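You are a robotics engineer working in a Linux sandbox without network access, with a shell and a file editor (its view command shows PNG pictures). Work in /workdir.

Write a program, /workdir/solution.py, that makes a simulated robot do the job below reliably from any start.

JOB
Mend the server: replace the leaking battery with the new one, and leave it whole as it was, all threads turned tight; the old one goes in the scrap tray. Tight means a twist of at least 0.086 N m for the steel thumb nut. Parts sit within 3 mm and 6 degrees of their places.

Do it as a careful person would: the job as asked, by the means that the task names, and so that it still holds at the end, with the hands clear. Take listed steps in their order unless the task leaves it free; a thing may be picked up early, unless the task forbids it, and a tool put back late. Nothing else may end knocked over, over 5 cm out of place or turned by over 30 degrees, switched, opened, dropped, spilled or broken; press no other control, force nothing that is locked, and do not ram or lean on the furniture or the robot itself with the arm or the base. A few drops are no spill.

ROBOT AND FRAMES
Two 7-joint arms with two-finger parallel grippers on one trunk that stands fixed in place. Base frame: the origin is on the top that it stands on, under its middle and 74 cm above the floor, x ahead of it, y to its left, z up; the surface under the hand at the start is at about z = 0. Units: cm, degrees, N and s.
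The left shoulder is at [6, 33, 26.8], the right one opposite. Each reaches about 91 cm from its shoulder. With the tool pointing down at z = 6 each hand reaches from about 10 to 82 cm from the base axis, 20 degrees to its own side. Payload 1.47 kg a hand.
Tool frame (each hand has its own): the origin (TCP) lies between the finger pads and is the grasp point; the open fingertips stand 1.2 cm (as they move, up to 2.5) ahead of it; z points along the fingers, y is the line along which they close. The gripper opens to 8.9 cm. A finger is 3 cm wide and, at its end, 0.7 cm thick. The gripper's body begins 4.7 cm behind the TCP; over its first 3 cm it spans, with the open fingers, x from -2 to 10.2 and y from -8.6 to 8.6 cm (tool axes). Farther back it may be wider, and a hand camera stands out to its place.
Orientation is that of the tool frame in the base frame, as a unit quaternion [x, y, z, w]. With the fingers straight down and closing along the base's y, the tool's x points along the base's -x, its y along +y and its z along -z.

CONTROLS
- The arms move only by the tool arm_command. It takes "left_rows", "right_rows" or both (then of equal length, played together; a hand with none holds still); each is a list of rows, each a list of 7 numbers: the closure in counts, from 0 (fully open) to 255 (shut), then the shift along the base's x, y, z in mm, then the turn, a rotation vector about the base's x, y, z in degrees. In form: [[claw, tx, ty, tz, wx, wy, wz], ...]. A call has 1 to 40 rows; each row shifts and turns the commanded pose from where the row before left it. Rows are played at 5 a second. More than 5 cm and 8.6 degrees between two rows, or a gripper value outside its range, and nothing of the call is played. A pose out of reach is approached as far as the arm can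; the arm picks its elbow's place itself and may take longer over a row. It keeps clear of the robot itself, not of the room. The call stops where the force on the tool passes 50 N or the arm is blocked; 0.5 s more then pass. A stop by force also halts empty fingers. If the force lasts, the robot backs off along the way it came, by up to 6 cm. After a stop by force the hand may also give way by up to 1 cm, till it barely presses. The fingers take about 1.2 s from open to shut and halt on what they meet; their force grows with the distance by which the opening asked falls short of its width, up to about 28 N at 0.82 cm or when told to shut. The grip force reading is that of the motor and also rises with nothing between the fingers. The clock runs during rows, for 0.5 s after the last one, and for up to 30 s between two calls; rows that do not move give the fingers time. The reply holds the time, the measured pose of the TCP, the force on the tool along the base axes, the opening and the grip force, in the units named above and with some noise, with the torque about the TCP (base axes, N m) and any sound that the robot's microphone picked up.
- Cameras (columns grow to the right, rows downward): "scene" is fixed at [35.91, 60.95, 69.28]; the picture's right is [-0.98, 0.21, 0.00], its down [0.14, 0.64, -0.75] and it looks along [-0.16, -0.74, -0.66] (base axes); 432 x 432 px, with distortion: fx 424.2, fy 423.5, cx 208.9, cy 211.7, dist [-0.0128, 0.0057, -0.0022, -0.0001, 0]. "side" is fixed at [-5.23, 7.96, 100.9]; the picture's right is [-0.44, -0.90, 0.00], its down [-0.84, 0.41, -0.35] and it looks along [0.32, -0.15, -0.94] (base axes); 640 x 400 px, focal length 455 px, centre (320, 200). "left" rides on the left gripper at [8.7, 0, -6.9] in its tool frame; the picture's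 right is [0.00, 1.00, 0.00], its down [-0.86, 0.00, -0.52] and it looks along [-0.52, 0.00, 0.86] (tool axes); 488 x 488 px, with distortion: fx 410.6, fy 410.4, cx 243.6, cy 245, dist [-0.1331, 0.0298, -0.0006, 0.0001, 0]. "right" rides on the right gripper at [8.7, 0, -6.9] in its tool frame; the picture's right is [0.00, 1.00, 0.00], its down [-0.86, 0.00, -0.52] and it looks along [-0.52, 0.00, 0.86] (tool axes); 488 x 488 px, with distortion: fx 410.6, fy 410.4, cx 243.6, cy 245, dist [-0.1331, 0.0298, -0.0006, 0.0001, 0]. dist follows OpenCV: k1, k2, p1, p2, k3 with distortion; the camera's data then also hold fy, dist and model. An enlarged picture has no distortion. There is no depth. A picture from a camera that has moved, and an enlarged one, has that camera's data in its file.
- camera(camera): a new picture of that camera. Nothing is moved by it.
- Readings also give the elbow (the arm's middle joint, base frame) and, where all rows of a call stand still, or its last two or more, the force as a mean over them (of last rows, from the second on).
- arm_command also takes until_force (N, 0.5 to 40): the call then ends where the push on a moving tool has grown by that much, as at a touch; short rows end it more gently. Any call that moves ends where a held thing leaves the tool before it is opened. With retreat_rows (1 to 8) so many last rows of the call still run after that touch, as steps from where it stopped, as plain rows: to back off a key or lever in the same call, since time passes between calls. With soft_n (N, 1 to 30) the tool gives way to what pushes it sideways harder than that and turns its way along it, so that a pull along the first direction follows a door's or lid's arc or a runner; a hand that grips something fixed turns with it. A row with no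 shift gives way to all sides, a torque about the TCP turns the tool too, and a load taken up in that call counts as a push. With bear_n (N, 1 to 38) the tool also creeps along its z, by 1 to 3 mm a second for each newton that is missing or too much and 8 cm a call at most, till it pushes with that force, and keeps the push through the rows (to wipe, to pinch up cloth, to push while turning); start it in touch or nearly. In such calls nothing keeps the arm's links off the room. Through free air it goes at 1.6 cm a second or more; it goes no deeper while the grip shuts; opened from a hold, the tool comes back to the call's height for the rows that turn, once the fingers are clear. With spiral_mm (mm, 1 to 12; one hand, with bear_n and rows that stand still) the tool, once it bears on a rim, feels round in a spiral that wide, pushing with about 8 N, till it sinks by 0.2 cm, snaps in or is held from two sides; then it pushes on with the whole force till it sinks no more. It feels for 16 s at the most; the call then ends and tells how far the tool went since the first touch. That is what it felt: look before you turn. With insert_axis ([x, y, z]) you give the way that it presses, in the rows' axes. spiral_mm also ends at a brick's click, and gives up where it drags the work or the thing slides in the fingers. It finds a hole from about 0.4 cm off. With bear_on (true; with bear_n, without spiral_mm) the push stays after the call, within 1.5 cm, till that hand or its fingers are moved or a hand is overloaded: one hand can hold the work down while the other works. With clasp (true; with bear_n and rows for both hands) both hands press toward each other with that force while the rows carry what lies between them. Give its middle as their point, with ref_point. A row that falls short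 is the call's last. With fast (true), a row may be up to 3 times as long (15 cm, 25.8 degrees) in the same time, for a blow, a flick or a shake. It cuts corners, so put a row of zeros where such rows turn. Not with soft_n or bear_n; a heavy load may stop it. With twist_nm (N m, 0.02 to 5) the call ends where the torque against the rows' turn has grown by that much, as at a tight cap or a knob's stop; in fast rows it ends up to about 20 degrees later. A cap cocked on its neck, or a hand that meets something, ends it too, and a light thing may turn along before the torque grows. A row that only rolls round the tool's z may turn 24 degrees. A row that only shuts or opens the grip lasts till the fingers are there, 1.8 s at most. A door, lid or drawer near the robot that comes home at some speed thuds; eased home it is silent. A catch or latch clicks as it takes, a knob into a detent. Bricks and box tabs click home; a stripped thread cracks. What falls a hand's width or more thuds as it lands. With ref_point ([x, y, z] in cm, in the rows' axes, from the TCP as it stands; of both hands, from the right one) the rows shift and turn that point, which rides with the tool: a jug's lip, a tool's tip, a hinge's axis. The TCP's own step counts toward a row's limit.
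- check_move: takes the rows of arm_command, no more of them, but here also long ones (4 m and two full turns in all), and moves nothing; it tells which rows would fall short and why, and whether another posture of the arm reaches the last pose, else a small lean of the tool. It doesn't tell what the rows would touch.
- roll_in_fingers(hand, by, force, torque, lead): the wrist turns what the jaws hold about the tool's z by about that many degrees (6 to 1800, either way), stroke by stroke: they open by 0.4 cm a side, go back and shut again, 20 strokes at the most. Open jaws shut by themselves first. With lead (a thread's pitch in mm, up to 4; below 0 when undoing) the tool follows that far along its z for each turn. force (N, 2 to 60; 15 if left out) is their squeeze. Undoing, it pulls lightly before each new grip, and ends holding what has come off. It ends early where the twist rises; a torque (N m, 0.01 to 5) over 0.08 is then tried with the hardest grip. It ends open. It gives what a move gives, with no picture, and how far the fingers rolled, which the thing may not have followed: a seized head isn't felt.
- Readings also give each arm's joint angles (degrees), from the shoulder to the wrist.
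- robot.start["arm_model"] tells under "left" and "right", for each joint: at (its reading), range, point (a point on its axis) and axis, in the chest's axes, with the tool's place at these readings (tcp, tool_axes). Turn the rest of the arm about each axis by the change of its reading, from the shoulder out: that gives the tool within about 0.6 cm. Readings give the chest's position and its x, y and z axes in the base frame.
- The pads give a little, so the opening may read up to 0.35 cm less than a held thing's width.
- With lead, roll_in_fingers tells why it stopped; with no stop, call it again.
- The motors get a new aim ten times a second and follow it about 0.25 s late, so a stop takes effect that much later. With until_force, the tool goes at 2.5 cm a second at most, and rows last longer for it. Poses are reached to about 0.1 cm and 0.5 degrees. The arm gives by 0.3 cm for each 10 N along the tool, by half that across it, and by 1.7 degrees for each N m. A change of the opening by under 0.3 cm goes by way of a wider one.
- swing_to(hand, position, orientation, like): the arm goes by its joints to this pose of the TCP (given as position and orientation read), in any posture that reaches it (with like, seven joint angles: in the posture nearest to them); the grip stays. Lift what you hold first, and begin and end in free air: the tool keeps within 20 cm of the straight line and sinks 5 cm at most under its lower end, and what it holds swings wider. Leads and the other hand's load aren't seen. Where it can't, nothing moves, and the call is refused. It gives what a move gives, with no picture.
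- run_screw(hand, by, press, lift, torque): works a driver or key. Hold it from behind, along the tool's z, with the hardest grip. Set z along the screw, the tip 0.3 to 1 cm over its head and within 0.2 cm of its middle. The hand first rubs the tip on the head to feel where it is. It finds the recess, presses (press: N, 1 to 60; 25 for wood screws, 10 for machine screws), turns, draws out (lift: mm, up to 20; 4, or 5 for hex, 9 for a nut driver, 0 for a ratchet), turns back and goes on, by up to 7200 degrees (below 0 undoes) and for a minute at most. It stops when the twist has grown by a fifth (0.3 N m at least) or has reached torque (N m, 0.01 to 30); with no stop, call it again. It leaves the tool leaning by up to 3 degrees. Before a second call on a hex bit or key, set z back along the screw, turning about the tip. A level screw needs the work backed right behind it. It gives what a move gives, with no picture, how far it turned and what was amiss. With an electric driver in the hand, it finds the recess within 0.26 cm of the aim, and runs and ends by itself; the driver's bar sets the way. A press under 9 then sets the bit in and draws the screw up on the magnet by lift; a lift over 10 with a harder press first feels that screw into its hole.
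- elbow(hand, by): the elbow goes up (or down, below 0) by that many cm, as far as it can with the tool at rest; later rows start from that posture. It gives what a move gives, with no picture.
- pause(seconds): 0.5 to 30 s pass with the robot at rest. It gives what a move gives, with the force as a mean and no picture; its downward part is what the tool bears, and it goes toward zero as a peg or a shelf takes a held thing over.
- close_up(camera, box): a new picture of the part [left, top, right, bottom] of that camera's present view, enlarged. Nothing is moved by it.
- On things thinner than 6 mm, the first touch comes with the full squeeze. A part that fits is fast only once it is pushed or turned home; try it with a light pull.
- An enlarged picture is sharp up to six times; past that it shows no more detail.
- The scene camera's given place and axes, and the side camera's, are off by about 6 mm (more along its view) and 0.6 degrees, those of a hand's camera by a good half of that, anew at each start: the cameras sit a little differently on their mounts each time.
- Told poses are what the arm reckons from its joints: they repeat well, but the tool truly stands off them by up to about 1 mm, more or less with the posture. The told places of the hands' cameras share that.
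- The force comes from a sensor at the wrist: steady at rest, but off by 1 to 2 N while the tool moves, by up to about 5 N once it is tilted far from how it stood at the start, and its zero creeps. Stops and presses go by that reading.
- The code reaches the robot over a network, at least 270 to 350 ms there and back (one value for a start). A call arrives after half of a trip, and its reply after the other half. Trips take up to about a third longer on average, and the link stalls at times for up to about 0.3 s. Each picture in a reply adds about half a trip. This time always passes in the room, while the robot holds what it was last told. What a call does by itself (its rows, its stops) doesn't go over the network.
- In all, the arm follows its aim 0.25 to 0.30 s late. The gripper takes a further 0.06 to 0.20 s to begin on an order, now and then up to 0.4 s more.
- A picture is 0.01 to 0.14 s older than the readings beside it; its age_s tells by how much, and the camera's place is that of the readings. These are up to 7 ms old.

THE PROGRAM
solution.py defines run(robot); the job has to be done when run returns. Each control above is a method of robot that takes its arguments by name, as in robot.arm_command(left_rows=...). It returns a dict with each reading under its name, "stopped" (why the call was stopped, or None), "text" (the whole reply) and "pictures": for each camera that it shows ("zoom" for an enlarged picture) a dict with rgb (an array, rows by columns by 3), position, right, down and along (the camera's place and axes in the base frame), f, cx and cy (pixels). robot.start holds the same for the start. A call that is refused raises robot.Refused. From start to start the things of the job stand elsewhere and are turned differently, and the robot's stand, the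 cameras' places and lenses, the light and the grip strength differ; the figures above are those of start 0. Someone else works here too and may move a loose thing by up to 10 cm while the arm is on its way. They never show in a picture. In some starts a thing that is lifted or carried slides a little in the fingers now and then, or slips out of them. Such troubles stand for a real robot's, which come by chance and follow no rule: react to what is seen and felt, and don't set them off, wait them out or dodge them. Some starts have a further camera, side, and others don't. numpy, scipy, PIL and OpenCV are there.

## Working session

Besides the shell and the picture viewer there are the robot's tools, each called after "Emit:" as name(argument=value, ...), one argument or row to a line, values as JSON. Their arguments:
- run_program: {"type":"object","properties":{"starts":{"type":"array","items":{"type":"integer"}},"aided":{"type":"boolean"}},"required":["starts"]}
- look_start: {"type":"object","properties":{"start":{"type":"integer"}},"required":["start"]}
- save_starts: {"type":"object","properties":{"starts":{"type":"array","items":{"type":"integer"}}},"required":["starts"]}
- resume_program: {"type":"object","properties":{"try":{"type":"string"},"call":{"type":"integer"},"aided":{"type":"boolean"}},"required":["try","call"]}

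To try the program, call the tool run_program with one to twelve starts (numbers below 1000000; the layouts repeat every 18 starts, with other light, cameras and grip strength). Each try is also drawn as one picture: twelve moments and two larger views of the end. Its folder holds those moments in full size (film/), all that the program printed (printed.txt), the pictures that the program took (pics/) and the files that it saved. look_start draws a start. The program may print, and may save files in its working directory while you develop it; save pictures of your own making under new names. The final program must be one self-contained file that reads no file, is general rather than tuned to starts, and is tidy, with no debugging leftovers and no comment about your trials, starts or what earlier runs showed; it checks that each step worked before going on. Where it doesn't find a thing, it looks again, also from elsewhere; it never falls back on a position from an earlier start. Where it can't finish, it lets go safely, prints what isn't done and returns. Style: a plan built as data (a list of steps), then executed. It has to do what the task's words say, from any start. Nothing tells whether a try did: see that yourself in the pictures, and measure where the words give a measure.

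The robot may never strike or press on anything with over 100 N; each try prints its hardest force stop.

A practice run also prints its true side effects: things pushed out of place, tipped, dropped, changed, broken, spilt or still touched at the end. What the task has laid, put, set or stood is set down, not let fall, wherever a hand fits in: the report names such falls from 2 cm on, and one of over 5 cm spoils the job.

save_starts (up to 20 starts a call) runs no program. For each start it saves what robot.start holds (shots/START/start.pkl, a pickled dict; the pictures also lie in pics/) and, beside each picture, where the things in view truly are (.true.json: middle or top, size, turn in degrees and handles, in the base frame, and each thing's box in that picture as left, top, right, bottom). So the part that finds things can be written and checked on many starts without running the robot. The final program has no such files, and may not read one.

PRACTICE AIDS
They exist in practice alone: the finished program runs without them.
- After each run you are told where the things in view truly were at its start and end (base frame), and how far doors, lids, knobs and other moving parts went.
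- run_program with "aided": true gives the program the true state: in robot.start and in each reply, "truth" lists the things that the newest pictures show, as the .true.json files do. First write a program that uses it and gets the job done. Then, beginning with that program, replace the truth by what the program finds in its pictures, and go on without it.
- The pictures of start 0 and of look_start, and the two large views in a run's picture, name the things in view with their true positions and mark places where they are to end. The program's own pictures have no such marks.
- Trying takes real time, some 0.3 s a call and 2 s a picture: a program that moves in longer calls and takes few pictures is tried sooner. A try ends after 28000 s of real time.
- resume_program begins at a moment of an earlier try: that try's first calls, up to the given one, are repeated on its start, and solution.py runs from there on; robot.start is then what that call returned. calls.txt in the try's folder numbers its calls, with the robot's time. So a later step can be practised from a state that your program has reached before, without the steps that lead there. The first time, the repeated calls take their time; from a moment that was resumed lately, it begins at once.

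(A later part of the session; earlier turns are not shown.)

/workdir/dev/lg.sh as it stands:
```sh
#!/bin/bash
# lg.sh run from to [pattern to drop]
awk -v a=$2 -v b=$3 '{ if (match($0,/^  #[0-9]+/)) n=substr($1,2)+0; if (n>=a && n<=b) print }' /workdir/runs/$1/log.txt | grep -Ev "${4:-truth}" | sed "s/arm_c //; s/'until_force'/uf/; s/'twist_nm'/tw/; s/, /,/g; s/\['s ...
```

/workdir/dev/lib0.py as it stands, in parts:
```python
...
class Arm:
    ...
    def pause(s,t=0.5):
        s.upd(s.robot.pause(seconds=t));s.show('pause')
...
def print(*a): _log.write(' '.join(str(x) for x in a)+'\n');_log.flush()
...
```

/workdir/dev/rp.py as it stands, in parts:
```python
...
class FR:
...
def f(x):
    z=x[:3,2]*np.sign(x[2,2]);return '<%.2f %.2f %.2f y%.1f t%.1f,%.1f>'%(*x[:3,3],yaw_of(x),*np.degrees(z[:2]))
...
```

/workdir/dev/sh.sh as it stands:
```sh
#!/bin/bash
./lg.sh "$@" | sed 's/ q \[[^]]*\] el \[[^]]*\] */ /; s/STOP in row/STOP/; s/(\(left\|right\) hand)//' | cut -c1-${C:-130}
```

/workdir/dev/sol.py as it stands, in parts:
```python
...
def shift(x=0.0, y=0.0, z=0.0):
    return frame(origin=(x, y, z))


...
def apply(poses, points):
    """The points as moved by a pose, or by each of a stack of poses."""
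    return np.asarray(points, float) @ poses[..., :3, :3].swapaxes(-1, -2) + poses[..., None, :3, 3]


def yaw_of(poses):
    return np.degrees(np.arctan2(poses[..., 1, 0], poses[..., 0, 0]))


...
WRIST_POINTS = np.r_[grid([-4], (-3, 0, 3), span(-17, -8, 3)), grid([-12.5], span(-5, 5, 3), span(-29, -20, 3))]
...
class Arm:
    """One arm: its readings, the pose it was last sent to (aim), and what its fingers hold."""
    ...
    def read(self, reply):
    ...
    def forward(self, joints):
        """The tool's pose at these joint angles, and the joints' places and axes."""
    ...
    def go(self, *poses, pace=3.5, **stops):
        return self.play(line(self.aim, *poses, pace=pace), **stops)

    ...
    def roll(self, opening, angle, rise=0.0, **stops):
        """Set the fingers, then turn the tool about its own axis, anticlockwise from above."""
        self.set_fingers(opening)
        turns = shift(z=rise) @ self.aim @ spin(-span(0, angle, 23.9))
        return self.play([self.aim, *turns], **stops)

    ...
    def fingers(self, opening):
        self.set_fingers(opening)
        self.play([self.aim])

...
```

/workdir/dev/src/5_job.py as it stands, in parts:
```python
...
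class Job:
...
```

```bash
cd /workdir/dev; W=400 C=200 ./sh.sh 028_start76 122 129 'sightings|colour_share|truth'; echo; W=400 C=160 ./sh.sh 028_start76 160 187 'sightings|colour_share|truth|= fit v1[0-9]*,' ; grep -h "truth" ../runs/028_start76/log.txt | awk '{n=substr($1,2)+0; if(n>127&&n<186) print}' | sed "s/('newbatt[^)]*)//; s/('servcove[^)]*)//;s/('scratray[^)]*)//" | tail -4 | cut -c1-220; echo;  W=400 C=160 ./sh.sh 028_start22 176 210 'sightings|colour_share|truth|= fit v1[0-9]*,'; grep -h "truth" ../runs/028_start22/log.txt | awk '{n=substr($1,2)+0; if(n>160&&n<212) print}' | sed "s/('newbatt[^)]*)//; s/('servcove[^)]*)//;s/('scratray[^)]*)//" | tail -6 | cut -c1-220
```

```text
  #122 t222 l 15  <24.59 -20.84 11.12 y78.8 T179.8> w 2.21 F [-2.2,1.4,-0.1] Tz 0.02 
  #123 t226 l 15  <24.68 -20.85 11.19 y138.8 T179.7> w 3.07 F [0.4,-0.2,0.1] Tz 0.0 
  #124 t231 l 15  <24.60 -20.83 11.21 y79.2 T179.7> w 2.11 F [-0.1,0.3,0.2] Tz 0.01 
  #125 t233 l 9 {uf: 2.5} <24.65 -20.81 11.89 y79.0 T179.7> w 2.11 F [-0.2,0.1,-0.5] Tz 0.0 
  #127 t236 l 4  <24.63 -20.78 14.85 y79.0 T179.7> w 0.0 F [-0.1,0.2,-0.2] Tz 0.0 
!! SETBACK the left nut slipped out of the fingers
 > recover
  #128 t237 l 1  <24.61 -20.78 14.83 y79.0 T179.7> w 0.99 F [-0.2,0.2,-0.2] Tz 0.01 
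  #129 t238 l 2  <24.60 -20.81 17.41 y79.1 T179.7> w 0.99 F [-0.2,0.2,-0.1] Tz 0.0 
 > find left nut
 > views_round left nut 27
 > adopt leftN
 > calibrate left nut

  #161 t293 l 21  <19.66 -15.92 20.85 y135.0 T179.9> w 8.9 F [0.0,0.0,-0.1] Tz 0.01 
 = views_round left nut 20.67 -1 -> v150,154,158,162 
 = run -> (<24.60 -20.88 8.34 y-110.2 t-1.4,0.3> 0.78) (5.1s)
 = found <24.60 -20.88 8.34 y-110.2 t-1.4,0.3> -> None 
 > adopt leftN
 > calibrate server
 > inspect server <24.61 -20.75 11.11 y159.1 T180.0>
  #166 t302 l 8  <27.44 -21.85 16.39 y158.9 T179.5> w 8.9 F [-0.2,0.0,-0.2] Tz 0.01 
 = fit v167 P55 <26.26 -26.22 0.00 y-73.2 t0.0,0.0> -> (<26.23 -26.11 0.00 y-72.8 t-0.0,0.0> 0.64) 
 > grasp left nut G2.1E
  #168 t304 l 1  <27.43 -21.84 16.40 y158.9 T179.6> w 3.55 F [-0.2,0.0,-0.1] Tz 0.01 
  #170 t307 l 7  <24.61 -20.84 14.69 y139.3 T179.5> w 3.55 F [-0.3,0.1,-0.1] Tz 0.0 
  #172 t309 l 5 {uf: 9.0} <24.59 -20.84 12.83 y139.3 T179.5> w 3.55 F [-0.2,0.0,-0.1] Tz 0.01 
  #173 t310 l 2 {uf: 9.0} <24.62 -20.85 12.75 y139.3 T179.8> w 3.55 F [-0.2,0.2,-0.2] Tz 0.0 
  #174 t312 l 1  <24.68 -20.84 12.62 y139.3 T179.8> w 3.55 F [-0.2,0.2,0.0] Tz 0.0 
  #175 t314 l 5 {uf: 6.0} <24.64 -20.88 11.14 y139.3 T179.8> w 3.55 F [-0.3,0.1,-0.1] Tz 0.0 
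  #176 t315 l 1  <24.69 -20.84 11.16 y139.4 T179.7> w 2.18 F [0.7,1.8,0.3] Tz 0.01 
 = take_hold left nut 1 -> 300.00 
  #177 t319 l 15  <24.79 -20.92 11.22 y79.6 T179.4> w 2.11 F [2.9,-2.6,-0.2] Tz -0.2 
  #178 t321 l 9 {uf: 2.5} <24.70 -20.92 11.20 y79.6 T179.5> w 2.11 F [-0.2,-0.2,-0.2] Tz -0.05 STOP 3 : the force on the tool changed by as much as was asked; t
  #179 t322 l 1  <24.70 -20.92 11.20 y79.4 T179.9> w 2.11 F [3.3,-2.9,-0.1] Tz -0.1 
  #180 t326 l 15  <24.60 -20.75 11.09 y139.0 T179.9> w 3.07 F [0.5,1.7,-0.3] Tz 0.01 
  #181 t331 l 15  <24.48 -20.89 11.15 y79.5 T179.9> w 2.08 F [-1.5,-2.0,0.4] Tz 0.01 
  #182 t333 l 9 {uf: 2.5} <24.54 -20.75 11.83 y79.3 T179.9> w 2.08 F [-0.3,0.1,-0.5] Tz 0.0 
  #184 t336 l 4  <24.49 -20.80 14.91 y79.3 T179.9> w 2.08 F [-0.3,0.2,-0.6] Tz -0.01 
 = choose left nut -> 0.76 leftN G2.1E <34.00 -16.11 0.00 y30.0 t0.0,0.0> True (1.6s)
 > set_down left nut <34.00 -16.11 0.00 y30.0 t0.0,0.0>
 > poise <34.00 -16.11 0.00 y30.0 t0.0,0.0> 2.20
  #186 t341 l 11  <34.26 -16.54 10.32 y28.9 T177.7> w 2.08 F [-1.6,1.7,4.4] Tz -0.01 STOP 11 : the force on the tool passed its limit at 77 N (the readings are 
!! SETBACK the left arm did not get there
 > recover
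  #187 t342 l 2 {uf: 5} <34.13 -16.54 10.34 y29.4 T177.9> w 2.08 F [0.1,0.3,0.4] Tz 0.01 ['stops so far: 1,the hardest at 77 N']
 = lifts -> True 
 = choose left nut -> 0.76 leftN G2.1E <34.00 -16.11 0.00 y30.0 t0.0,0.0> True (1.6s)
 > set_down left nut <34.00 -16.11 0.00 y30.0 t0.0,0.0>
 > poise <34.00 -16.11 0.00 y30.0 t0.0,0.0> 2.20
  #158 truth [('servbase', [26.2, -26.0, 4.4], -73.0, 0), , , ('thumnut', [24.6, -20.7, 9.0], 168.0, 0), ('thumnut', [27.9, -31.2, 8.5], -73.0, 0), ]
  #162 truth [('servbase', [26.2, -26.0, 4.4], -73.0, 0), , , ('thumnut', [24.6, -20.7, 9.0], 168.0, 0), ('thumnut', [27.9, -31.2, 8.5], -73.0, 0), ]
  #167 truth [('servbase', [26.2, -26.0, 4.4], -73.0, 0), , , ('thumnut', [24.6, -20.7, 9.0], 168.0, 0), ('thumnut', [27.9, -31.2, 8.5], -73.0, 0), ]
  #183 truth [('servbase', [30.0, -20.9, 4.4], -2.0, 0), , , ('thumnut', [24.5, -20.6, 9.7], 62.0, 0), ('thumnut', [35.4, -21.1, 8.5], -2.0, 0), ]

  #176 t328 l 5 {uf: 6.0} <24.54 -20.71 11.18 y139.7 T180.0> w 3.6 F [0.1,-0.5,0.5] Tz -0.01 
  #177 t330 l 1  <24.58 -20.67 11.17 y139.7 T179.9> w 2.2 F [1.1,1.1,0.8] Tz 0.01 
 = take_hold left nut 1 -> 300.00 
  #178 t334 l 15  <24.42 -20.65 11.18 y79.7 T179.9> w 2.16 F [-2.6,2.0,1.3] Tz -0.05 
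  #179 t336 l 9 {uf: 2.5} <24.53 -20.60 11.17 y79.6 T179.9> w 2.16 F [0.1,1.1,0.5] Tz 0.01 STOP 4 : the force on the tool changed by as much as was asked; the c
  #180 t337 l 1  <24.53 -20.61 11.17 y79.6 T179.8> w 2.16 F [-2.6,6.2,2.1] Tz 0.01 
  #181 t342 l 15  <24.67 -20.78 11.13 y138.9 T179.9> w 3.08 F [1.0,0.3,0.4] Tz 0.0 
  #182 t346 l 15  <24.70 -20.83 11.17 y79.1 T179.6> w 2.16 F [1.9,1.8,2.5] Tz -0.22 
  #183 t348 l 9 {uf: 2.5} <24.71 -20.84 11.16 y79.1 T179.7> w 2.16 F [1.7,0.1,1.2] Tz -0.06 STOP 4 : the force on the tool changed by as much as was asked; the 
  #184 t349 l 1  <24.68 -20.75 11.21 y79.4 T179.5> w 2.16 F [4.7,-1.7,0.5] Tz -0.2 
  #185 t354 l 15  <24.48 -20.73 11.17 y139.4 T179.7> w 3.08 F [0.2,0.0,0.8] Tz 0.0 
  #186 t359 l 15  <24.53 -20.81 11.20 y79.0 T179.8> w 2.16 F [3.1,-1.7,0.5] Tz -0.27 
  #187 t361 l 9 {uf: 2.5} <24.55 -20.78 11.24 y79.3 T179.8> w 2.12 F [2.0,0.2,0.6] Tz -0.01 STOP 5 : the force on the tool changed by as much as was asked; the 
  #188 t362 l 1  <24.56 -20.73 11.16 y79.1 T179.7> w 2.12 F [2.6,-1.7,0.7] Tz -0.01 
  #189 t366 l 15  <24.41 -20.67 11.16 y139.4 T179.7> w 3.04 F [0.1,-0.2,0.6] Tz 0.01 
  #190 t371 l 15  <24.58 -20.58 11.16 y79.8 T179.8> w 2.16 F [2.8,1.1,0.5] Tz 0.0 
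  #191 t373 l 9 {uf: 2.5} <24.48 -20.62 11.76 y79.3 T180.0> w 2.16 F [0.2,-0.2,0.3] Tz 0.0 
  #193 t376 l 4  <24.45 -20.68 14.86 y79.3 T180.0> w 2.16 F [0.5,-0.1,0.2] Tz 0.0 
 = choose left nut -> 0.77 leftN G2.1E <34.00 -15.99 0.00 y30.0 t0.0,0.0> True (1.7s)
 > set_down left nut <34.00 -15.99 0.00 y30.0 t0.0,0.0>
 > poise <34.00 -15.99 0.00 y30.0 t0.0,0.0> 2.20
  #195 t381 l 11  <33.96 -15.92 4.76 y30.4 T179.7> w 2.16 F [0.2,-0.2,0.5] Tz 0.01 
 = HOLD left nut <0.00 0.00 2.82 y0.0 T180.0> change [0.   0.   0.04 0.   0.   0.  ] None
  #198 t384 l 2 {uf: 9.0} <33.92 -15.95 5.13 y30.4 T179.8> w 2.16 F [0.1,-0.1,0.1] Tz 0.0 
  #199 t385 l 2 {uf: 9.0} <33.91 -15.95 5.01 y29.9 T179.8> w 2.16 F [0.1,-0.1,0.6] Tz 0.0 
  #200 t386 l 2 {uf: 9.0} <33.91 -15.95 5.02 y29.9 T179.8> w 2.16 F [0.0,0.0,0.6] Tz 0.0 
  #201 t387 l 1  <34.07 -15.99 5.09 y29.9 T179.7> w 2.16 F [0.1,-0.1,0.5] Tz 0.01 
  #202 t392 l 21 {uf: 3.0} <34.02 -16.01 2.81 y29.9 T179.7> w 2.16 F [0.1,0.1,1.2] Tz 0.01 STOP 18 : the force on the tool changed by as much as was asked; the 
 = lower <34.00 -15.99 0.00 y30.0 t0.0,0.0> -0.90 -> -0.05 
  #203 t393 l 1  <34.03 -16.01 2.81 y29.9 T179.7> w 3.56 F [0.0,-0.1,0.8] Tz 0.0 
  #204 t395 l 2  <34.00 -15.98 5.22 y29.9 T179.7> w 3.56 F [0.2,-0.2,0.2] Tz 0.0 
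== STEP unscrew the right nut and lay it aside call 204
 > adopt leftN
 > calibrate server
 > inspect server <27.73 -31.26 10.62 y158.7 T180.0>
  #208 t404 l 35  <29.18 -27.48 14.39 y159.0 T179.6> w 8.8 F [-0.1,0.0,0.9] Tz 0.0 
 = fit v209 P48 <25.79 -26.10 0.00 y-78.3 t0.0,0.0> -> (<25.71 -26.02 0.00 y-79.4 t0.0,0.0> 0.14) 
!! SETBACK the server is not where it was
 > recover
  #210 t406 l 1  <29.18 -27.47 14.38 y159.0 T179.6> w 8.8 F [0.3,0.0,0.8] Tz -0.01 
  #162 truth [('servbase', [26.2, -25.9, 4.4], -73.0, 0), , , ('thumnut', [24.6, -20.7, 9.0], 170.0, 0), ('thumnut', [27.8, -31.2, 8.5], -73.0, 0), ]
  #167 truth [('servbase', [26.2, -25.9, 4.4], -73.0, 0), , , ('thumnut', [24.6, -20.7, 9.0], 170.0, 0), ('thumnut', [27.8, -31.2, 8.5], -73.0, 0), ]
  #192 truth [('servbase', [23.9, -15.1, 4.4], 98.0, 0), , , ('thumnut', [24.5, -20.6, 9.6], -73.0, 0), ('thumnut', [23.1, -9.6, 8.5], 98.0, 0), ]
  #196 truth [('servbase', [23.9, -15.1, 4.4], 98.0, 0), , ('battclam', [23.9, -15.1, 2.4], 98.0, 0), ('mainboar', [23.9, -15.1, 4.9], 98.0, 0), , ('thumnut', [33.9, -15.9, 2.6], -122.0, 0), ('thumnut', [23.1, -9.6, 8.5]
  #209 truth [('servbase', [23.9, -15.1, 4.4], 98.0, 0), , ('drivboar', [23.9, -15.1, 6.8], 98.0, 0), , ('thumnut', [34.0, -16.0, 0.7], -122.0, 0), ('thumnut', [23.1, -9.6, 8.5], 98.0, 0), ]
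```

```bash
cd /workdir/dev; sed -n 174,178p ../runs/028_start76/calls.txt | cut -c1-150; cp ../solution.py /tmp/keep.py; (cat sol.py; cat <<'E'
def run(robot):
    class A(Arm):
        def __init__(s,robot,side):
            s.robot,s.side=robot,side;s.read(robot.start);s.aim=s.tool;s.closure=255;s.load=None;s.sightings=1
    a=A(robot,'left')
    def P(t): print(t,'z%.2f y%.0f w%.2f'%(a.tool[2,3],yaw_of(a.tool),a.opening),a.force.round(1),a.torque[2])
    def pull(f=2.5):
        g=a.aim;h=a.go(shift(z=0.7)@g,pace=0.08,until_force=f);P('pull held=%s'%h);a.go(g,pace=0.1);return h
    P('start');pull();a.fingers(3.1);a.fingers(0);P('regrip')
    for k in range(2):
        o=[];t=0
        for i in range(15):
            s=a.roll(0,20,twist_nm=0.1);o.append(float(a.torque[2]));t+=20
            if s or a.torque[2]<-0.1: break
        print('ccw',o,s)
        if pull():
            robot.pause(seconds=3);pull();pull(5)
            a.fingers(3.1);a.fingers(0);pull()
            a.roll(0,-20);P('cw20');a.roll(0,20,twist_nm=0.1);P('ccw20');pull()
            break
        a.roll(3.1,-t)
E
) > ../solution.py
```

```text
174 311.6 s arm_command
175 313.5 s arm_command
176 315.1 s arm_command
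177 319.0 s arm_command
178 320.6 s arm_command
```

Emit:
resume_program(
  try="028_start76",
  call=176,
  aided=true,
)

```text
start 76: the program ran to its end; ended at 350 s after 20 calls; force stops 0; side effects: pc nut0 is still touched; picture: runs/029_start76/film.png
truly, at the start (base frame, cm): server base middle [26.2, -25.9, 4.4], turned -73.0 degrees; new battery middle [9.4, -18.7, 1.0], turned 9.0 degrees; server cover middle [26.2, -25.9, 5.7], turned -73.0 degrees; steel thumb nut middle [24.6, -20.6, 8.5], turned -73.0 degrees; steel thumb nut middle [27.8, -31.2, 8.5], turned -73.0 degrees; server leaflet middle [52.1, -25.7, 13.3], turned -106.0 degrees; coffee mug middle [42.1, 22.0, 4.8], turned 168.0 degrees; box file middle [59.5, -75.0, 18.0], turned -90.0 degrees; scrap tray middle [16.5, -48.8, 1.5], turned -6.0 degrees; pen pot middle [66.5, 23.0, 4.9], turned -90.0 degrees
truly, at the end (base frame, cm): server base middle [26.2, -25.9, 4.4], turned -72.0 degrees; new battery middle [9.4, -18.7, 1.0], turned 9.0 degrees; server cover middle [26.2, -25.9, 5.7], turned -73.0 degrees; steel thumb nut middle [24.5, -20.7, 9.0], turned 173.0 degrees; steel thumb nut middle [27.8, -31.1, 8.5], turned -72.0 degrees; server leaflet middle [52.1, -25.7, 13.3], turned -106.0 degrees; scrap tray middle [16.5, -48.8, 1.5], turned -6.0 degrees
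start z11.16 y139 w2.18 [0.7 1.8 0.3] 0.01
pull held=True z11.17 y139 w2.18 [-0.2  1.1 -0.3] 0.0
regrip z11.18 y139 w2.18 [-0.4 -0.3 -0.1] 0.01
ccw [0.01] True
pull held=True z11.16 y155 w2.18 [-0.4  0.7 -0.2] -0.01
pull held=True z11.16 y155 w2.18 [-0.3  0.7 -0.3] -0.01
pull held=True z11.19 y155 w2.11 [-0.3  0.  -0.2] 0.0
pull held=False z11.89 y155 w2.08 [-0.3  0.  -0.6] 0.0
cw20 z11.15 y135 w2.08 [-0.8 -0.4 -0.2] 0.0
ccw20 z11.16 y155 w2.08 [-0.1  0.4  0.3] 0.01
pull held=False z11.91 y155 w2.08 [-0.3  0.  -0.5] 0.0
```

```bash
cd /workdir/dev; cat > p2.py <<'E'
def run(robot):
    class A(Arm):
        def __init__(s,robot,side):
            s.robot,s.side=robot,side;s.read(robot.start);s.aim=s.tool;s.closure=255;s.load=None;s.sightings=1
        def read(s,r):
            if 'sound' in r.get('text',''): print([l for l in r['text'].split('\n') if 'sound' in l])
            return Arm.read(s,r)
    a=A(robot,'left')
    def P(t):
        T=robot.camera(camera='left')['truth'];T=T['things'] if isinstance(T,dict) else T
        n=min((o for o in T if 'nut' in o['name']),key=lambda o:norm(o['centre'][:2]-a.tool[:2,3]))
        print(t,'z%.2f y%.0f w%.2f'%(a.tool[2,3],yaw_of(a.tool),a.opening),a.force.round(1),a.torque[2],n['centre'],n['yaw'],[o['yaw'] for o in T if 'cover' in o['name']])
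    def pull(f=2.5):
        g=a.aim;h=a.go(shift(z=0.7)@g,pace=0.08,until_force=f);P('pull held=%s'%h);a.go(g,pace=0.1);return h
    def turn(d,rise=0):
        s=a.roll(0,d,rise,twist_nm=0.1);P('turn %d stop=%s'%(d,s))
    P('start')
E
(cat sol.py p2.py; echo "    turn(-120);turn(100);turn(20);turn(20);turn(40);turn(100);pull();pull()") > ../solution.py
```

```text
(no output)
```

Emit:
resume_program(
  try="028_start76",
  call=176,
  aided=true,
)

```text
start 76: the program crashed; ended at 319 s after 2 calls; force stops 0; side effects: pc nut0 is still touched; picture: runs/030_start76/film.png
truly, at the start (base frame, cm): server base middle [26.2, -25.9, 4.4], turned -73.0 degrees; new battery middle [9.4, -18.7, 1.0], turned 9.0 degrees; server cover middle [26.2, -25.9, 5.7], turned -73.0 degrees; steel thumb nut middle [24.6, -20.6, 8.5], turned -73.0 degrees; steel thumb nut middle [27.8, -31.2, 8.5], turned -73.0 degrees; server leaflet middle [52.1, -25.7, 13.3], turned -106.0 degrees; coffee mug middle [42.1, 22.0, 4.8], turned 168.0 degrees; box file middle [59.5, -75.0, 18.0], turned -90.0 degrees; scrap tray middle [16.5, -48.8, 1.5], turned -6.0 degrees; pen pot middle [66.5, 23.0, 4.9], turned -90.0 degrees
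truly, at the end (base frame, cm): server base middle [26.6, -25.8, 4.4], turned -70.0 degrees; new battery middle [9.4, -18.7, 1.0], turned 9.0 degrees; server cover middle [26.6, -25.8, 5.8], turned -70.0 degrees; steel thumb nut middle [24.7, -20.7, 9.1], turned 91.0 degrees; server leaflet middle [52.1, -25.7, 13.3], turned -106.0 degrees; scrap tray middle [16.5, -48.8, 1.5], turned -6.0 degrees
start z11.16 y139 w2.18 [0.7 1.8 0.3] 0.01 [24.6, -20.7, 9.0] 168.0 [-73.0]
Traceback (most recent call last):
  File "solution.py", line 1993, in run
    turn(-120);turn(100);turn(20);turn(20);turn(40);turn(100);pull();pull()
    ~~~~^^^^^^
  File "solution.py", line 1991, in turn
    s=a.roll(0,d,rise,twist_nm=0.1);P('turn %d stop=%s'%(d,s))
  File "solution.py", line 1016, in roll
    return self.play([self.aim, *turns], **stops)
           ~~~~~~~~~^^^^^^^^^^^^^^^^^^^^^^^^^^^^^
  File "solution.py", line 992, in play
    raise Setback(f"the {self.side} arm did not get there")
<run_path>.Setback: the left arm did not get there
```

```bash
cd /workdir/dev; (cat sol.py p2.py; echo "    a.roll(3.1,130);a.fingers(0);P('regrip');turn(-120);pull();turn(100);turn(20);turn(20);turn(40);turn(100);pull();pull()") > ../solution.py
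```

```text
(no output)
```

Emit:
resume_program(
  try="028_start76",
  call=176,
  aided=true,
)

```text
start 76: the program ran to its end; ended at 350 s after 25 calls; force stops 0; side effects: pc nut0 is still touched; picture: runs/031_start76/film.png
truly, at the start (base frame, cm): server base middle [26.2, -25.9, 4.4], turned -73.0 degrees; new battery middle [9.4, -18.7, 1.0], turned 9.0 degrees; server cover middle [26.2, -25.9, 5.7], turned -73.0 degrees; steel thumb nut middle [24.6, -20.6, 8.5], turned -73.0 degrees; steel thumb nut middle [27.8, -31.2, 8.5], turned -73.0 degrees; server leaflet middle [52.1, -25.7, 13.3], turned -106.0 degrees; coffee mug middle [42.1, 22.0, 4.8], turned 168.0 degrees; box file middle [59.5, -75.0, 18.0], turned -90.0 degrees; scrap tray middle [16.5, -48.8, 1.5], turned -6.0 degrees; pen pot middle [66.5, 23.0, 4.9], turned -90.0 degrees
truly, at the end (base frame, cm): server base middle [26.3, -26.0, 4.4], turned -73.0 degrees; new battery middle [9.4, -18.7, 1.0], turned 9.0 degrees; server cover middle [26.3, -26.0, 5.7], turned -73.0 degrees; steel thumb nut middle [24.8, -21.0, 9.3], turned -21.0 degrees; steel thumb nut middle [27.9, -31.3, 8.5], turned -73.0 degrees; scrap tray top [16.5, -48.8, 0.3], turned -6.0 degrees; server leaflet middle [52.1, -25.7, 13.3], turned -106.0 degrees; scrap tray middle [16.5, -48.8, 1.5], turned -6.0 degrees
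start z11.16 y139 w2.18 [0.7 1.8 0.3] 0.01 [24.6, -20.7, 9.0] 168.0 [-73.0]
regrip z11.20 y-90 w2.18 [-1.3  0.3  0.1] 0.0 [24.6, -20.7, 9.0] 168.0 [-73.0]
turn -120 stop=False z11.16 y149 w2.18 [-4.2  5.4  1.9] -0.02 [24.7, -20.7, 9.0] 49.0 [-73.0]
pull held=True z11.16 y149 w2.18 [-2.   2.2  0.6] -0.01 [24.7, -20.7, 9.0] 50.0 [-73.0]
turn 100 stop=False z11.20 y-110 w2.11 [-2.2  6.6  2.3] -0.01 [24.7, -20.7, 9.0] 158.0 [-73.0]
turn 20 stop=False z11.21 y-91 w2.11 [-1.6  4.   1.1] 0.01 [24.7, -20.8, 9.0] 178.0 [-73.0]
turn 20 stop=False z11.21 y-70 w2.11 [-2.9  4.8  1.5] 0.0 [24.8, -20.8, 9.0] -162.0 [-73.0]
turn 40 stop=False z11.21 y-31 w2.11 [-2.6  5.   2.1] 0.0 [24.8, -20.8, 9.0] -122.0 [-73.0]
turn 100 stop=False z11.21 y70 w2.11 [-2.6  4.9  1.8] -0.01 [24.8, -20.8, 9.0] -22.0 [-73.0]
pull held=False z11.84 y70 w2.11 [-0.4  0.1 -0.5] 0.0 [24.7, -21.0, 9.6] -22.0 [-73.0]
pull held=False z11.91 y70 w2.11 [-0.3  0.1 -0.5] -0.01 [24.7, -21.0, 9.7] -21.0 [-73.0]
```

```bash
cd /workdir/dev; W=420 ./lg.sh 028_start71 752 755 'sightings|colour_share|truth'; grep -h "truth" ../runs/028_start71/log.txt | sed -n "s/^  \(#[0-9]*\).*'servbase', \[\([^]]*\), 4.4\], \([-0-9]*\).*/\1 \2 \3/p" | uniq -f1 | tr '\n' ';' ; echo; W=400 C=110 ./sh.sh 028_start71 897 930 'sightings|colour_share|truth' | sed 's/ T1[78][0-9.]*//'; W=300 ./lg.sh 028_start65 540 545 'sightings|colour_share|truth'
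```

```text
  #754 t1399 l 30  <29.87 -7.74 4.63 y-59.7 T118.5> w 3.56 F [-0.4,0.1,-1.0] Tz 0.02 q [93,50,-33,153,-3,-78,27] el [7,8,42] STOP in row 1 (left hand): the arm was blocked (forearm on something outside); the commanded pose is now th ['the left forearm leant on something,up to 45 N','hardest press of base,trunk or arm so far: 47 N','stops so far: 1']
!! SETBACK the left arm did not get there
 > recover
  #755 t1400 l 1  <29.86 -7.73 4.59 y-59.7 T118.5> w 4.45 F [-0.5,0.2,-1.0] Tz 0.03 q [93,50,-33,153,-3,-78,27] el [8,8,42]  ['hardest press of base,trunk or arm so far: 47 N','stops so far: 1']
#5 24.7, 24.0 -63;#581 24.3, 24.1 -67;#629 24.1, 24.1 -68;#764 23.8, 24.8 -72;#878 23.1, 26.0 -78;#976 23.2, 26.0 -78;
  #897 t1661 r 12  <38.45 -2.96 12.39 y60.3> w 8.76 F [-0.3,-1.7,0.0] Tz -0.01 ['hardest press of base,
  #901 t1665 r 10  <41.72 -7.25 12.41 y15.2> w 8.76 F [-0.3,-1.6,-0.6] Tz -0.01 ['hardest press of base
  #905 t1670 r 12  <43.07 -11.45 12.44 y-44.8> w 8.76 F [-0.4,-1.8,-0.7] Tz -0.01 ['hardest press of ba
 = views_round right nut 12.28 -1 -> v894,898,902,906 
 = fit v894,898,902,906 P7 <31.74 -11.69 -0.03 y9.6 t5.7,1.7> -> (<31.86 -11.67 -0.03 y11.8 t0.2,0.5> 0.75) 
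 = fit v894,898,902,906 P7 <31.90 -11.63 1.37 y3.3> -> (<31.87 -11.65 1.56 y3.6 T179.2> 0.55) 
 = fit v894,898,902,906 P7 <32.90 -10.95 0.77 y-46.2 T87.2> -> (<32.90 -10.84 0.81 y-40.8 T84.4> 0.42) 
 = fit v894,898,902,906 P7 <32.75 -11.95 0.64 y65.4 T86.7> -> (<32.70 -11.99 0.75 y64.1 T86.0> 0.46) 
 = fit v894,898,902,906 P7 <31.24 -11.64 0.55 y70.4 T91.2> -> (<31.28 -11.57 0.71 y69.1 T94.1> 0.41) 
 = fit v894,898,902,906 P7 <31.88 -11.67 -0.04 y-0.0 t-0.2,0.8> -> (<31.86 -11.67 -0.03 y-0.4 t0.1,0.5> 0.75) 
 = run -> (<31.86 -11.67 -0.03 y11.8 t0.2,0.5> 0.75) (5.0s)
 = found <31.86 -11.66 0.00 y11.8 t0.0,0.0> -> None 
 = choose right nut -> 3.58 leftF G2.1E <26.07 19.18 7.81 y-8.0 t0.0,-0.0> True 
 > adopt leftF
  #908 t1680 r 16  <35.69 -3.26 33.12 y45.0> w 8.76 F [-0.2,-1.8,-0.4] Tz -0.01 ['hardest press of base
  #909 t1683 swing r 0  <12.76 -21.23 114.64 y-119.8 T44.1> w 8.76 F [0.3,-1.6,-0.4] Tz 0.0 ['hardest press of
  #910 t1687 swing l 0  <32.12 6.92 33.00 y100.0> w 3.56 F [0.5,0.4,0.1] Tz 0.0 ['hardest press of base
 > calibrate right nut
 > inspect right nut <31.86 -11.66 2.82 y-168.2>
  #912 t1692 l 16  <31.87 -11.73 5.32 y-168.1> w 8.84 F [0.2,0.6,0.2] Tz 0.01 ['hardest press of base,t
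 = fit v913 P7 <31.86 -11.66 0.00 y-168.2 t0.0,0.0> -> (<31.92 -11.69 -0.00 y-169.1 t-0.0,-0.0> 0.77) 
 > grasp right nut G2.1E
  #914 t1695 l 1  <31.90 -11.72 5.30 y-168.1> w 3.59 F [0.1,0.3,0.1] Tz 0.01 ['hardest press of base,tr
  #916 t1697 l 5  <31.97 -11.76 5.28 y-169.1> w 3.59 F [0.2,0.2,0.4] Tz 0.0 ['hardest press of base,tru
  #918 t1699 l 3 {uf: 9.0} <31.97 -11.75 4.34 y-169.1> w 3.59 F [0.0,0.3,0.0] Tz 0.0 ['hardest press of
  #919 t1700 l 2 {uf: 9.0} <31.96 -11.75 4.35 y-169.1> w 3.59 F [0.2,0.2,0.4] Tz 0.0 ['hardest press of
  #920 t1702 l 2 {uf: 9.0} <31.89 -11.67 4.35 y-169.1> w 3.59 F [0.0,0.5,0.1] Tz 0.0 ['hardest press of
  #921 t1703 l 1  <31.89 -11.67 4.35 y-169.1> w 3.59 F [0.1,0.4,0.1] Tz 0.0 ['hardest press of base,tru
  #922 t1704 l 5 {uf: 6.0} <31.95 -11.65 2.77 y-169.1> w 3.59 F [-0.1,0.3,0.1] Tz 0.0 ['hardest press o
  #923 t1706 l 1  <31.89 -11.74 2.82 y-169.1> w 2.08 F [0.1,-0.1,0.6] Tz -0.01 ['hardest press of base,
  #925 t1709 l 5 {uf: 5} <31.91 -11.71 4.29 y-169.1> w 2.08 F [0.0,0.2,-0.1] Tz -0.01 ['hardest press o
 = lifts -> True 
 > insert right nut <5.50 0.00 7.80 y-31.6 t0.0,0.0> 0.49
 > inspect server <26.07 19.14 10.63 y-99.6>
  #929 t1715 l 20  <30.50 21.39 14.81 y-99.7> w 2.08 F [0.2,0.1,-0.1] Tz 0.0 ['hardest press of base,tr
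 = fit v930 P47 <23.60 24.11 0.00 y-75.5 t0.0,0.0> -> (<23.60 24.15 -0.00 y-77.9 t0.0,0.0> 0.22) 
!! SETBACK the server is not where it was
 > recover
  #542 CHECK right hand would fall short: row 25 (row 25: the arm would meet the robot's body; short by 1.6 cm and 0.0 degrees; another posture of the arm reaches the last pose)
  #543 CHECK right hand would fall short: row 27 (row 27: the arm would meet the robot's body; short by 1.6 cm and 0.0 degrees; another posture of the arm reaches the last pose)
  #544 CHECK right hand would fall short: row 14,30 (row 14: the arm would meet the robot's body; short by 0.2 cm and 3.0 degrees; another posture of the arm reaches the last pose)
!! SETBACK the right arm cannot reach there
 > recover
  #545 t991 r 2 {uf: 5} <29.94 -24.35 4.36 y135.0 T179.9> w 2.08 F [0.1,0.2,-0.9] Tz 0.0 q [-35,15,64,144,153,-32,96] el [17,-35,54]  
 = lifts -> True 
 = choose left nut -> 0.33 rightF G2.1E <21.94 -30.82 7.82 y-64.1 t0.0,-0.0> True 
```

```bash
cd /workdir/dev; W=150 ./lg.sh 028_start71 728 757 'sightings|colour_share|truth|fit|9.0\}' | sed 's/ F \[[^]]*\] Tz [-0-9.]*//' | cut -c1-125; grep -l "leant" ../runs/*/log.txt; grep -h "truth" ../runs/028_start71/log.txt | awk '{n=substr($1,2)+0; if(n>720&&n<768) print}' | cut -c1-60
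```

```text
  #729 t1338 l 19  <16.37 6.71 12.47 y149.7 T179.7> w 8.79 q [71,-29,-2,162,-2,46,-140] el [3,42,55]  
 = views_round right nut 12.34 -1 -> v718,722,726,730 
 = run -> (<18.56 10.24 1.31 y-177.9 T179.7> 0.72) (4.5s)
 = found <18.56 10.24 1.31 y-177.9 T179.7> -> None 
 = choose right nut -> inf None None None False 
 = choose right nut -> 35.59 leftN G2.1 <31.60 -11.03 1.09 y-60.0 T90.0> False (11.7s)
 > adopt leftN
 > calibrate right nut
 > inspect right nut <18.94 10.26 2.66 y1.9 T149.8>
  #732 t1362 l 32  <18.92 10.21 7.65 y1.9 T180.0> w 8.79 q [36,-28,29,169,22,38,47] el [-3,37,55]  
 > grasp right nut G2.1
  #734 t1365 l 1  <18.92 10.21 7.64 y1.8 T179.9> w 3.56 q [36,-28,29,169,22,38,47] el [-3,37,55]  
  #736 t1368 l 8  <19.93 10.36 9.73 y1.8 T149.5> w 3.56 q [30,-9,12,151,26,64,27] el [6,32,57]  
  #738 t1373 l 19 {uf: 6.0} <18.88 10.26 3.03 y1.8 T149.5> w 3.56 q [32,2,14,154,29,49,23] el [11,29,56]  
  #739 t1374 l 1  <18.90 10.26 3.04 y1.8 T149.6> w 2.16 q [32,2,14,154,29,49,23] el [11,29,56]  
  #741 t1378 l 14 {uf: 5} <18.98 10.21 9.75 y1.8 T149.6> w 2.16 q [31,-11,13,152,27,63,28] el [5,32,56]  
 = lifts -> True 
 > set_down right nut <31.60 -11.03 1.09 y-60.0 T90.0>
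 > poise <31.60 -11.03 1.09 y-60.0 T90.0> 3.22
  #743 t1385 l 23  <30.69 -9.60 4.01 y-60.9 T120.3> w 2.16 q [99,53,-40,149,-7,-73,34] el [5,7,41]  
 = HOLD right nut <0.58 0.00 1.66 y180.0 T30.0> change [0. 0. 0. 0. 0. 0.] None
  #748 t1389 l 1  <30.73 -9.55 4.72 y-60.3 T119.8> w 2.16 q [99,52,-41,150,-7,-73,34] el [5,7,42]  
  #749 t1394 l 28 {uf: 3.0} <30.68 -9.97 2.54 y-59.8 T119.2> w 2.16 q [97,57,-37,147,-3,-75,34] el [6,6,39] STOP in row 19 (
 = lower <31.60 -11.03 1.09 y-60.0 T90.0> -0.90 -> 1.15 
  #750 t1396 l 1  <30.69 -9.97 2.54 y-59.8 T119.2> w 3.56 q [97,57,-37,147,-3,-75,34] el [6,6,39]  ['hardest press of base,
  #751 t1397 l 2  <29.41 -7.66 3.98 y-59.8 T119.2> w 3.56 q [98,54,-38,153,-4,-78,33] el [5,7,41]  ['the left forearm leant
 > find right nut
 > views_round right nut 27
 > adopt leftN
 > calibrate right nut
  #754 t1399 l 30  <29.87 -7.74 4.63 y-59.7 T118.5> w 3.56 q [93,50,-33,153,-3,-78,27] el [7,8,42] STOP in row 1 (left hand)
!! SETBACK the left arm did not get there
 > recover
  #755 t1400 l 1  <29.86 -7.73 4.59 y-59.7 T118.5> w 4.45 q [93,50,-33,153,-3,-78,27] el [8,8,42]  ['hardest press of base,t
  #756 t1402 l 2  <29.86 -7.73 4.60 y-59.7 T118.5> w 4.45 q [93,50,-33,153,-3,-78,27] el [8,8,42]  ['hardest press of base,tr
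 > find right nut
 > views_round right nut 27
 > adopt rightN
../runs/010_start14/log.txt
../runs/015_start1/log.txt
../runs/015_start17/log.txt
../runs/015_start9/log.txt
../runs/016_start9/log.txt
../runs/022_start23/log.txt
../runs/023_start20/log.txt
../runs/023_start35/log.txt
../runs/028_start71/log.txt
  #722 truth [('servbase', [24.1, 24.1, 4.4], -68.0, 0), ('n
  #726 truth [('servbase', [24.1, 24.1, 4.4], -68.0, 0), ('n
  #730 truth [('servbase', [24.1, 24.1, 4.4], -68.0, 0), ('n
  #733 truth [('servbase', [24.1, 24.1, 4.4], -68.0, 0), ('n
  #740 truth [('servbase', [24.1, 24.1, 4.4], -68.0, 0), ('n
  #744 truth [('servbase', [24.1, 24.1, 4.4], -68.0, 0), ('n
  #764 truth [('servbase', [23.8, 24.8, 4.4], -72.0, 0), ('n
```

```bash
cd /workdir/dev; python - <<'E'
from rp import *
J=Job(FR);a=J.arms[1]
for q in ([97,57,-37,147,-3,-75,34],[93,50,-33,153,-3,-78,27]):
    T,p,ax=a.forward(np.array(q,float));print(f(T));print(np.c_[p,ax][3:]); print(apply(inv(T),p)[3:])
    W=apply(T,WRIST_POINTS);print('wrist pts',W.min(0),W.max(0))
E
grep -h -B1 "leant" ../runs/023_start{20,35}/log.txt | grep -o "#[0-9]* .*el \[[^]]*\]\|the [a-z]* [a-z]* leant[^N]*N" | sed 's/ F \[[^]]*\] Tz [-0-9.]*//' | cut -c1-150 | head -8; ls ../runs/028_start71/film
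```

```text
<30.89 -9.66 2.31 y-60.0 t-25.4,42.9>
[[ 5.84  5.95 39.23  0.83  0.23  0.5 ]
 [22.04 13.64  9.04 -0.38 -0.42  0.82]
 [22.04 13.64  9.04  0.85  0.18  0.49]
 [24.24  1.54  9.71 -0.44  0.75  0.49]]
[[ 19.24  13.47 -41.01]
 [ -6.3   -4.24 -24.67]
 [ -6.3   -4.24 -24.67]
 [  0.     0.01 -14.98]]
wrist pts [10.63 -3.49  1.3 ] [28.94 19.91  7.25]
<29.74 -7.75 4.70 y-60.1 t-25.4,43.5>
[[ 7.51  7.6  42.25  0.86  0.31  0.42]
 [20.18 15.52 10.47 -0.27 -0.42  0.86]
 [20.18 15.52 10.47  0.88  0.26  0.4 ]
 [23.1   3.63 11.82 -0.44  0.76  0.48]]
[[ 21.46  11.4  -39.36]
 [ -6.77  -3.44 -24.67]
 [ -6.77  -3.44 -24.67]
 [  0.     0.01 -14.98]]
wrist pts [ 9.61 -1.53  3.19] [27.84 21.95  9.26]
#541 t989 arm_c r 11  <42.05 -30.01 33.14 y-62.7 T179.6> w 8.88 q [72, -40, -47, 120, -28, 89, 95] el [5, -49, 52]
the right forearm leant on something, up to 67 N
#542 t990 arm_c r 1  <42.03 -29.99 33.13 y-63.1 T179.4> w 8.88 q [72, -39, -47, 121, -28, 89, 96] el [5, -49, 52]
the right forearm leant on something, up to 14 N
#546 t996 arm_c r 18  <24.50 4.38 26.98 y-89.9 T179.7> w 8.88 q [84, -12, -19, 122, -4, 69, 157] el [8, -34, 57]
the right forearm leant on something, up to 43 N
#353 t657 arm_c l 31  <30.77 -9.86 4.04 y-59.6 T119.6> w 2.2 q [78, 45, -18, 149, -2, -72, 14] el [13, 10, 44]
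the left forearm leant on something, up to 18 N
00_0s.png
01_53s.png
02_112s.png
03_188s.png
04_304s.png
05_475s.png
06_654s.png
07_848s.png
08_1047s.png
09_1287s.png
10_1595s.png
11_1896s.png
```

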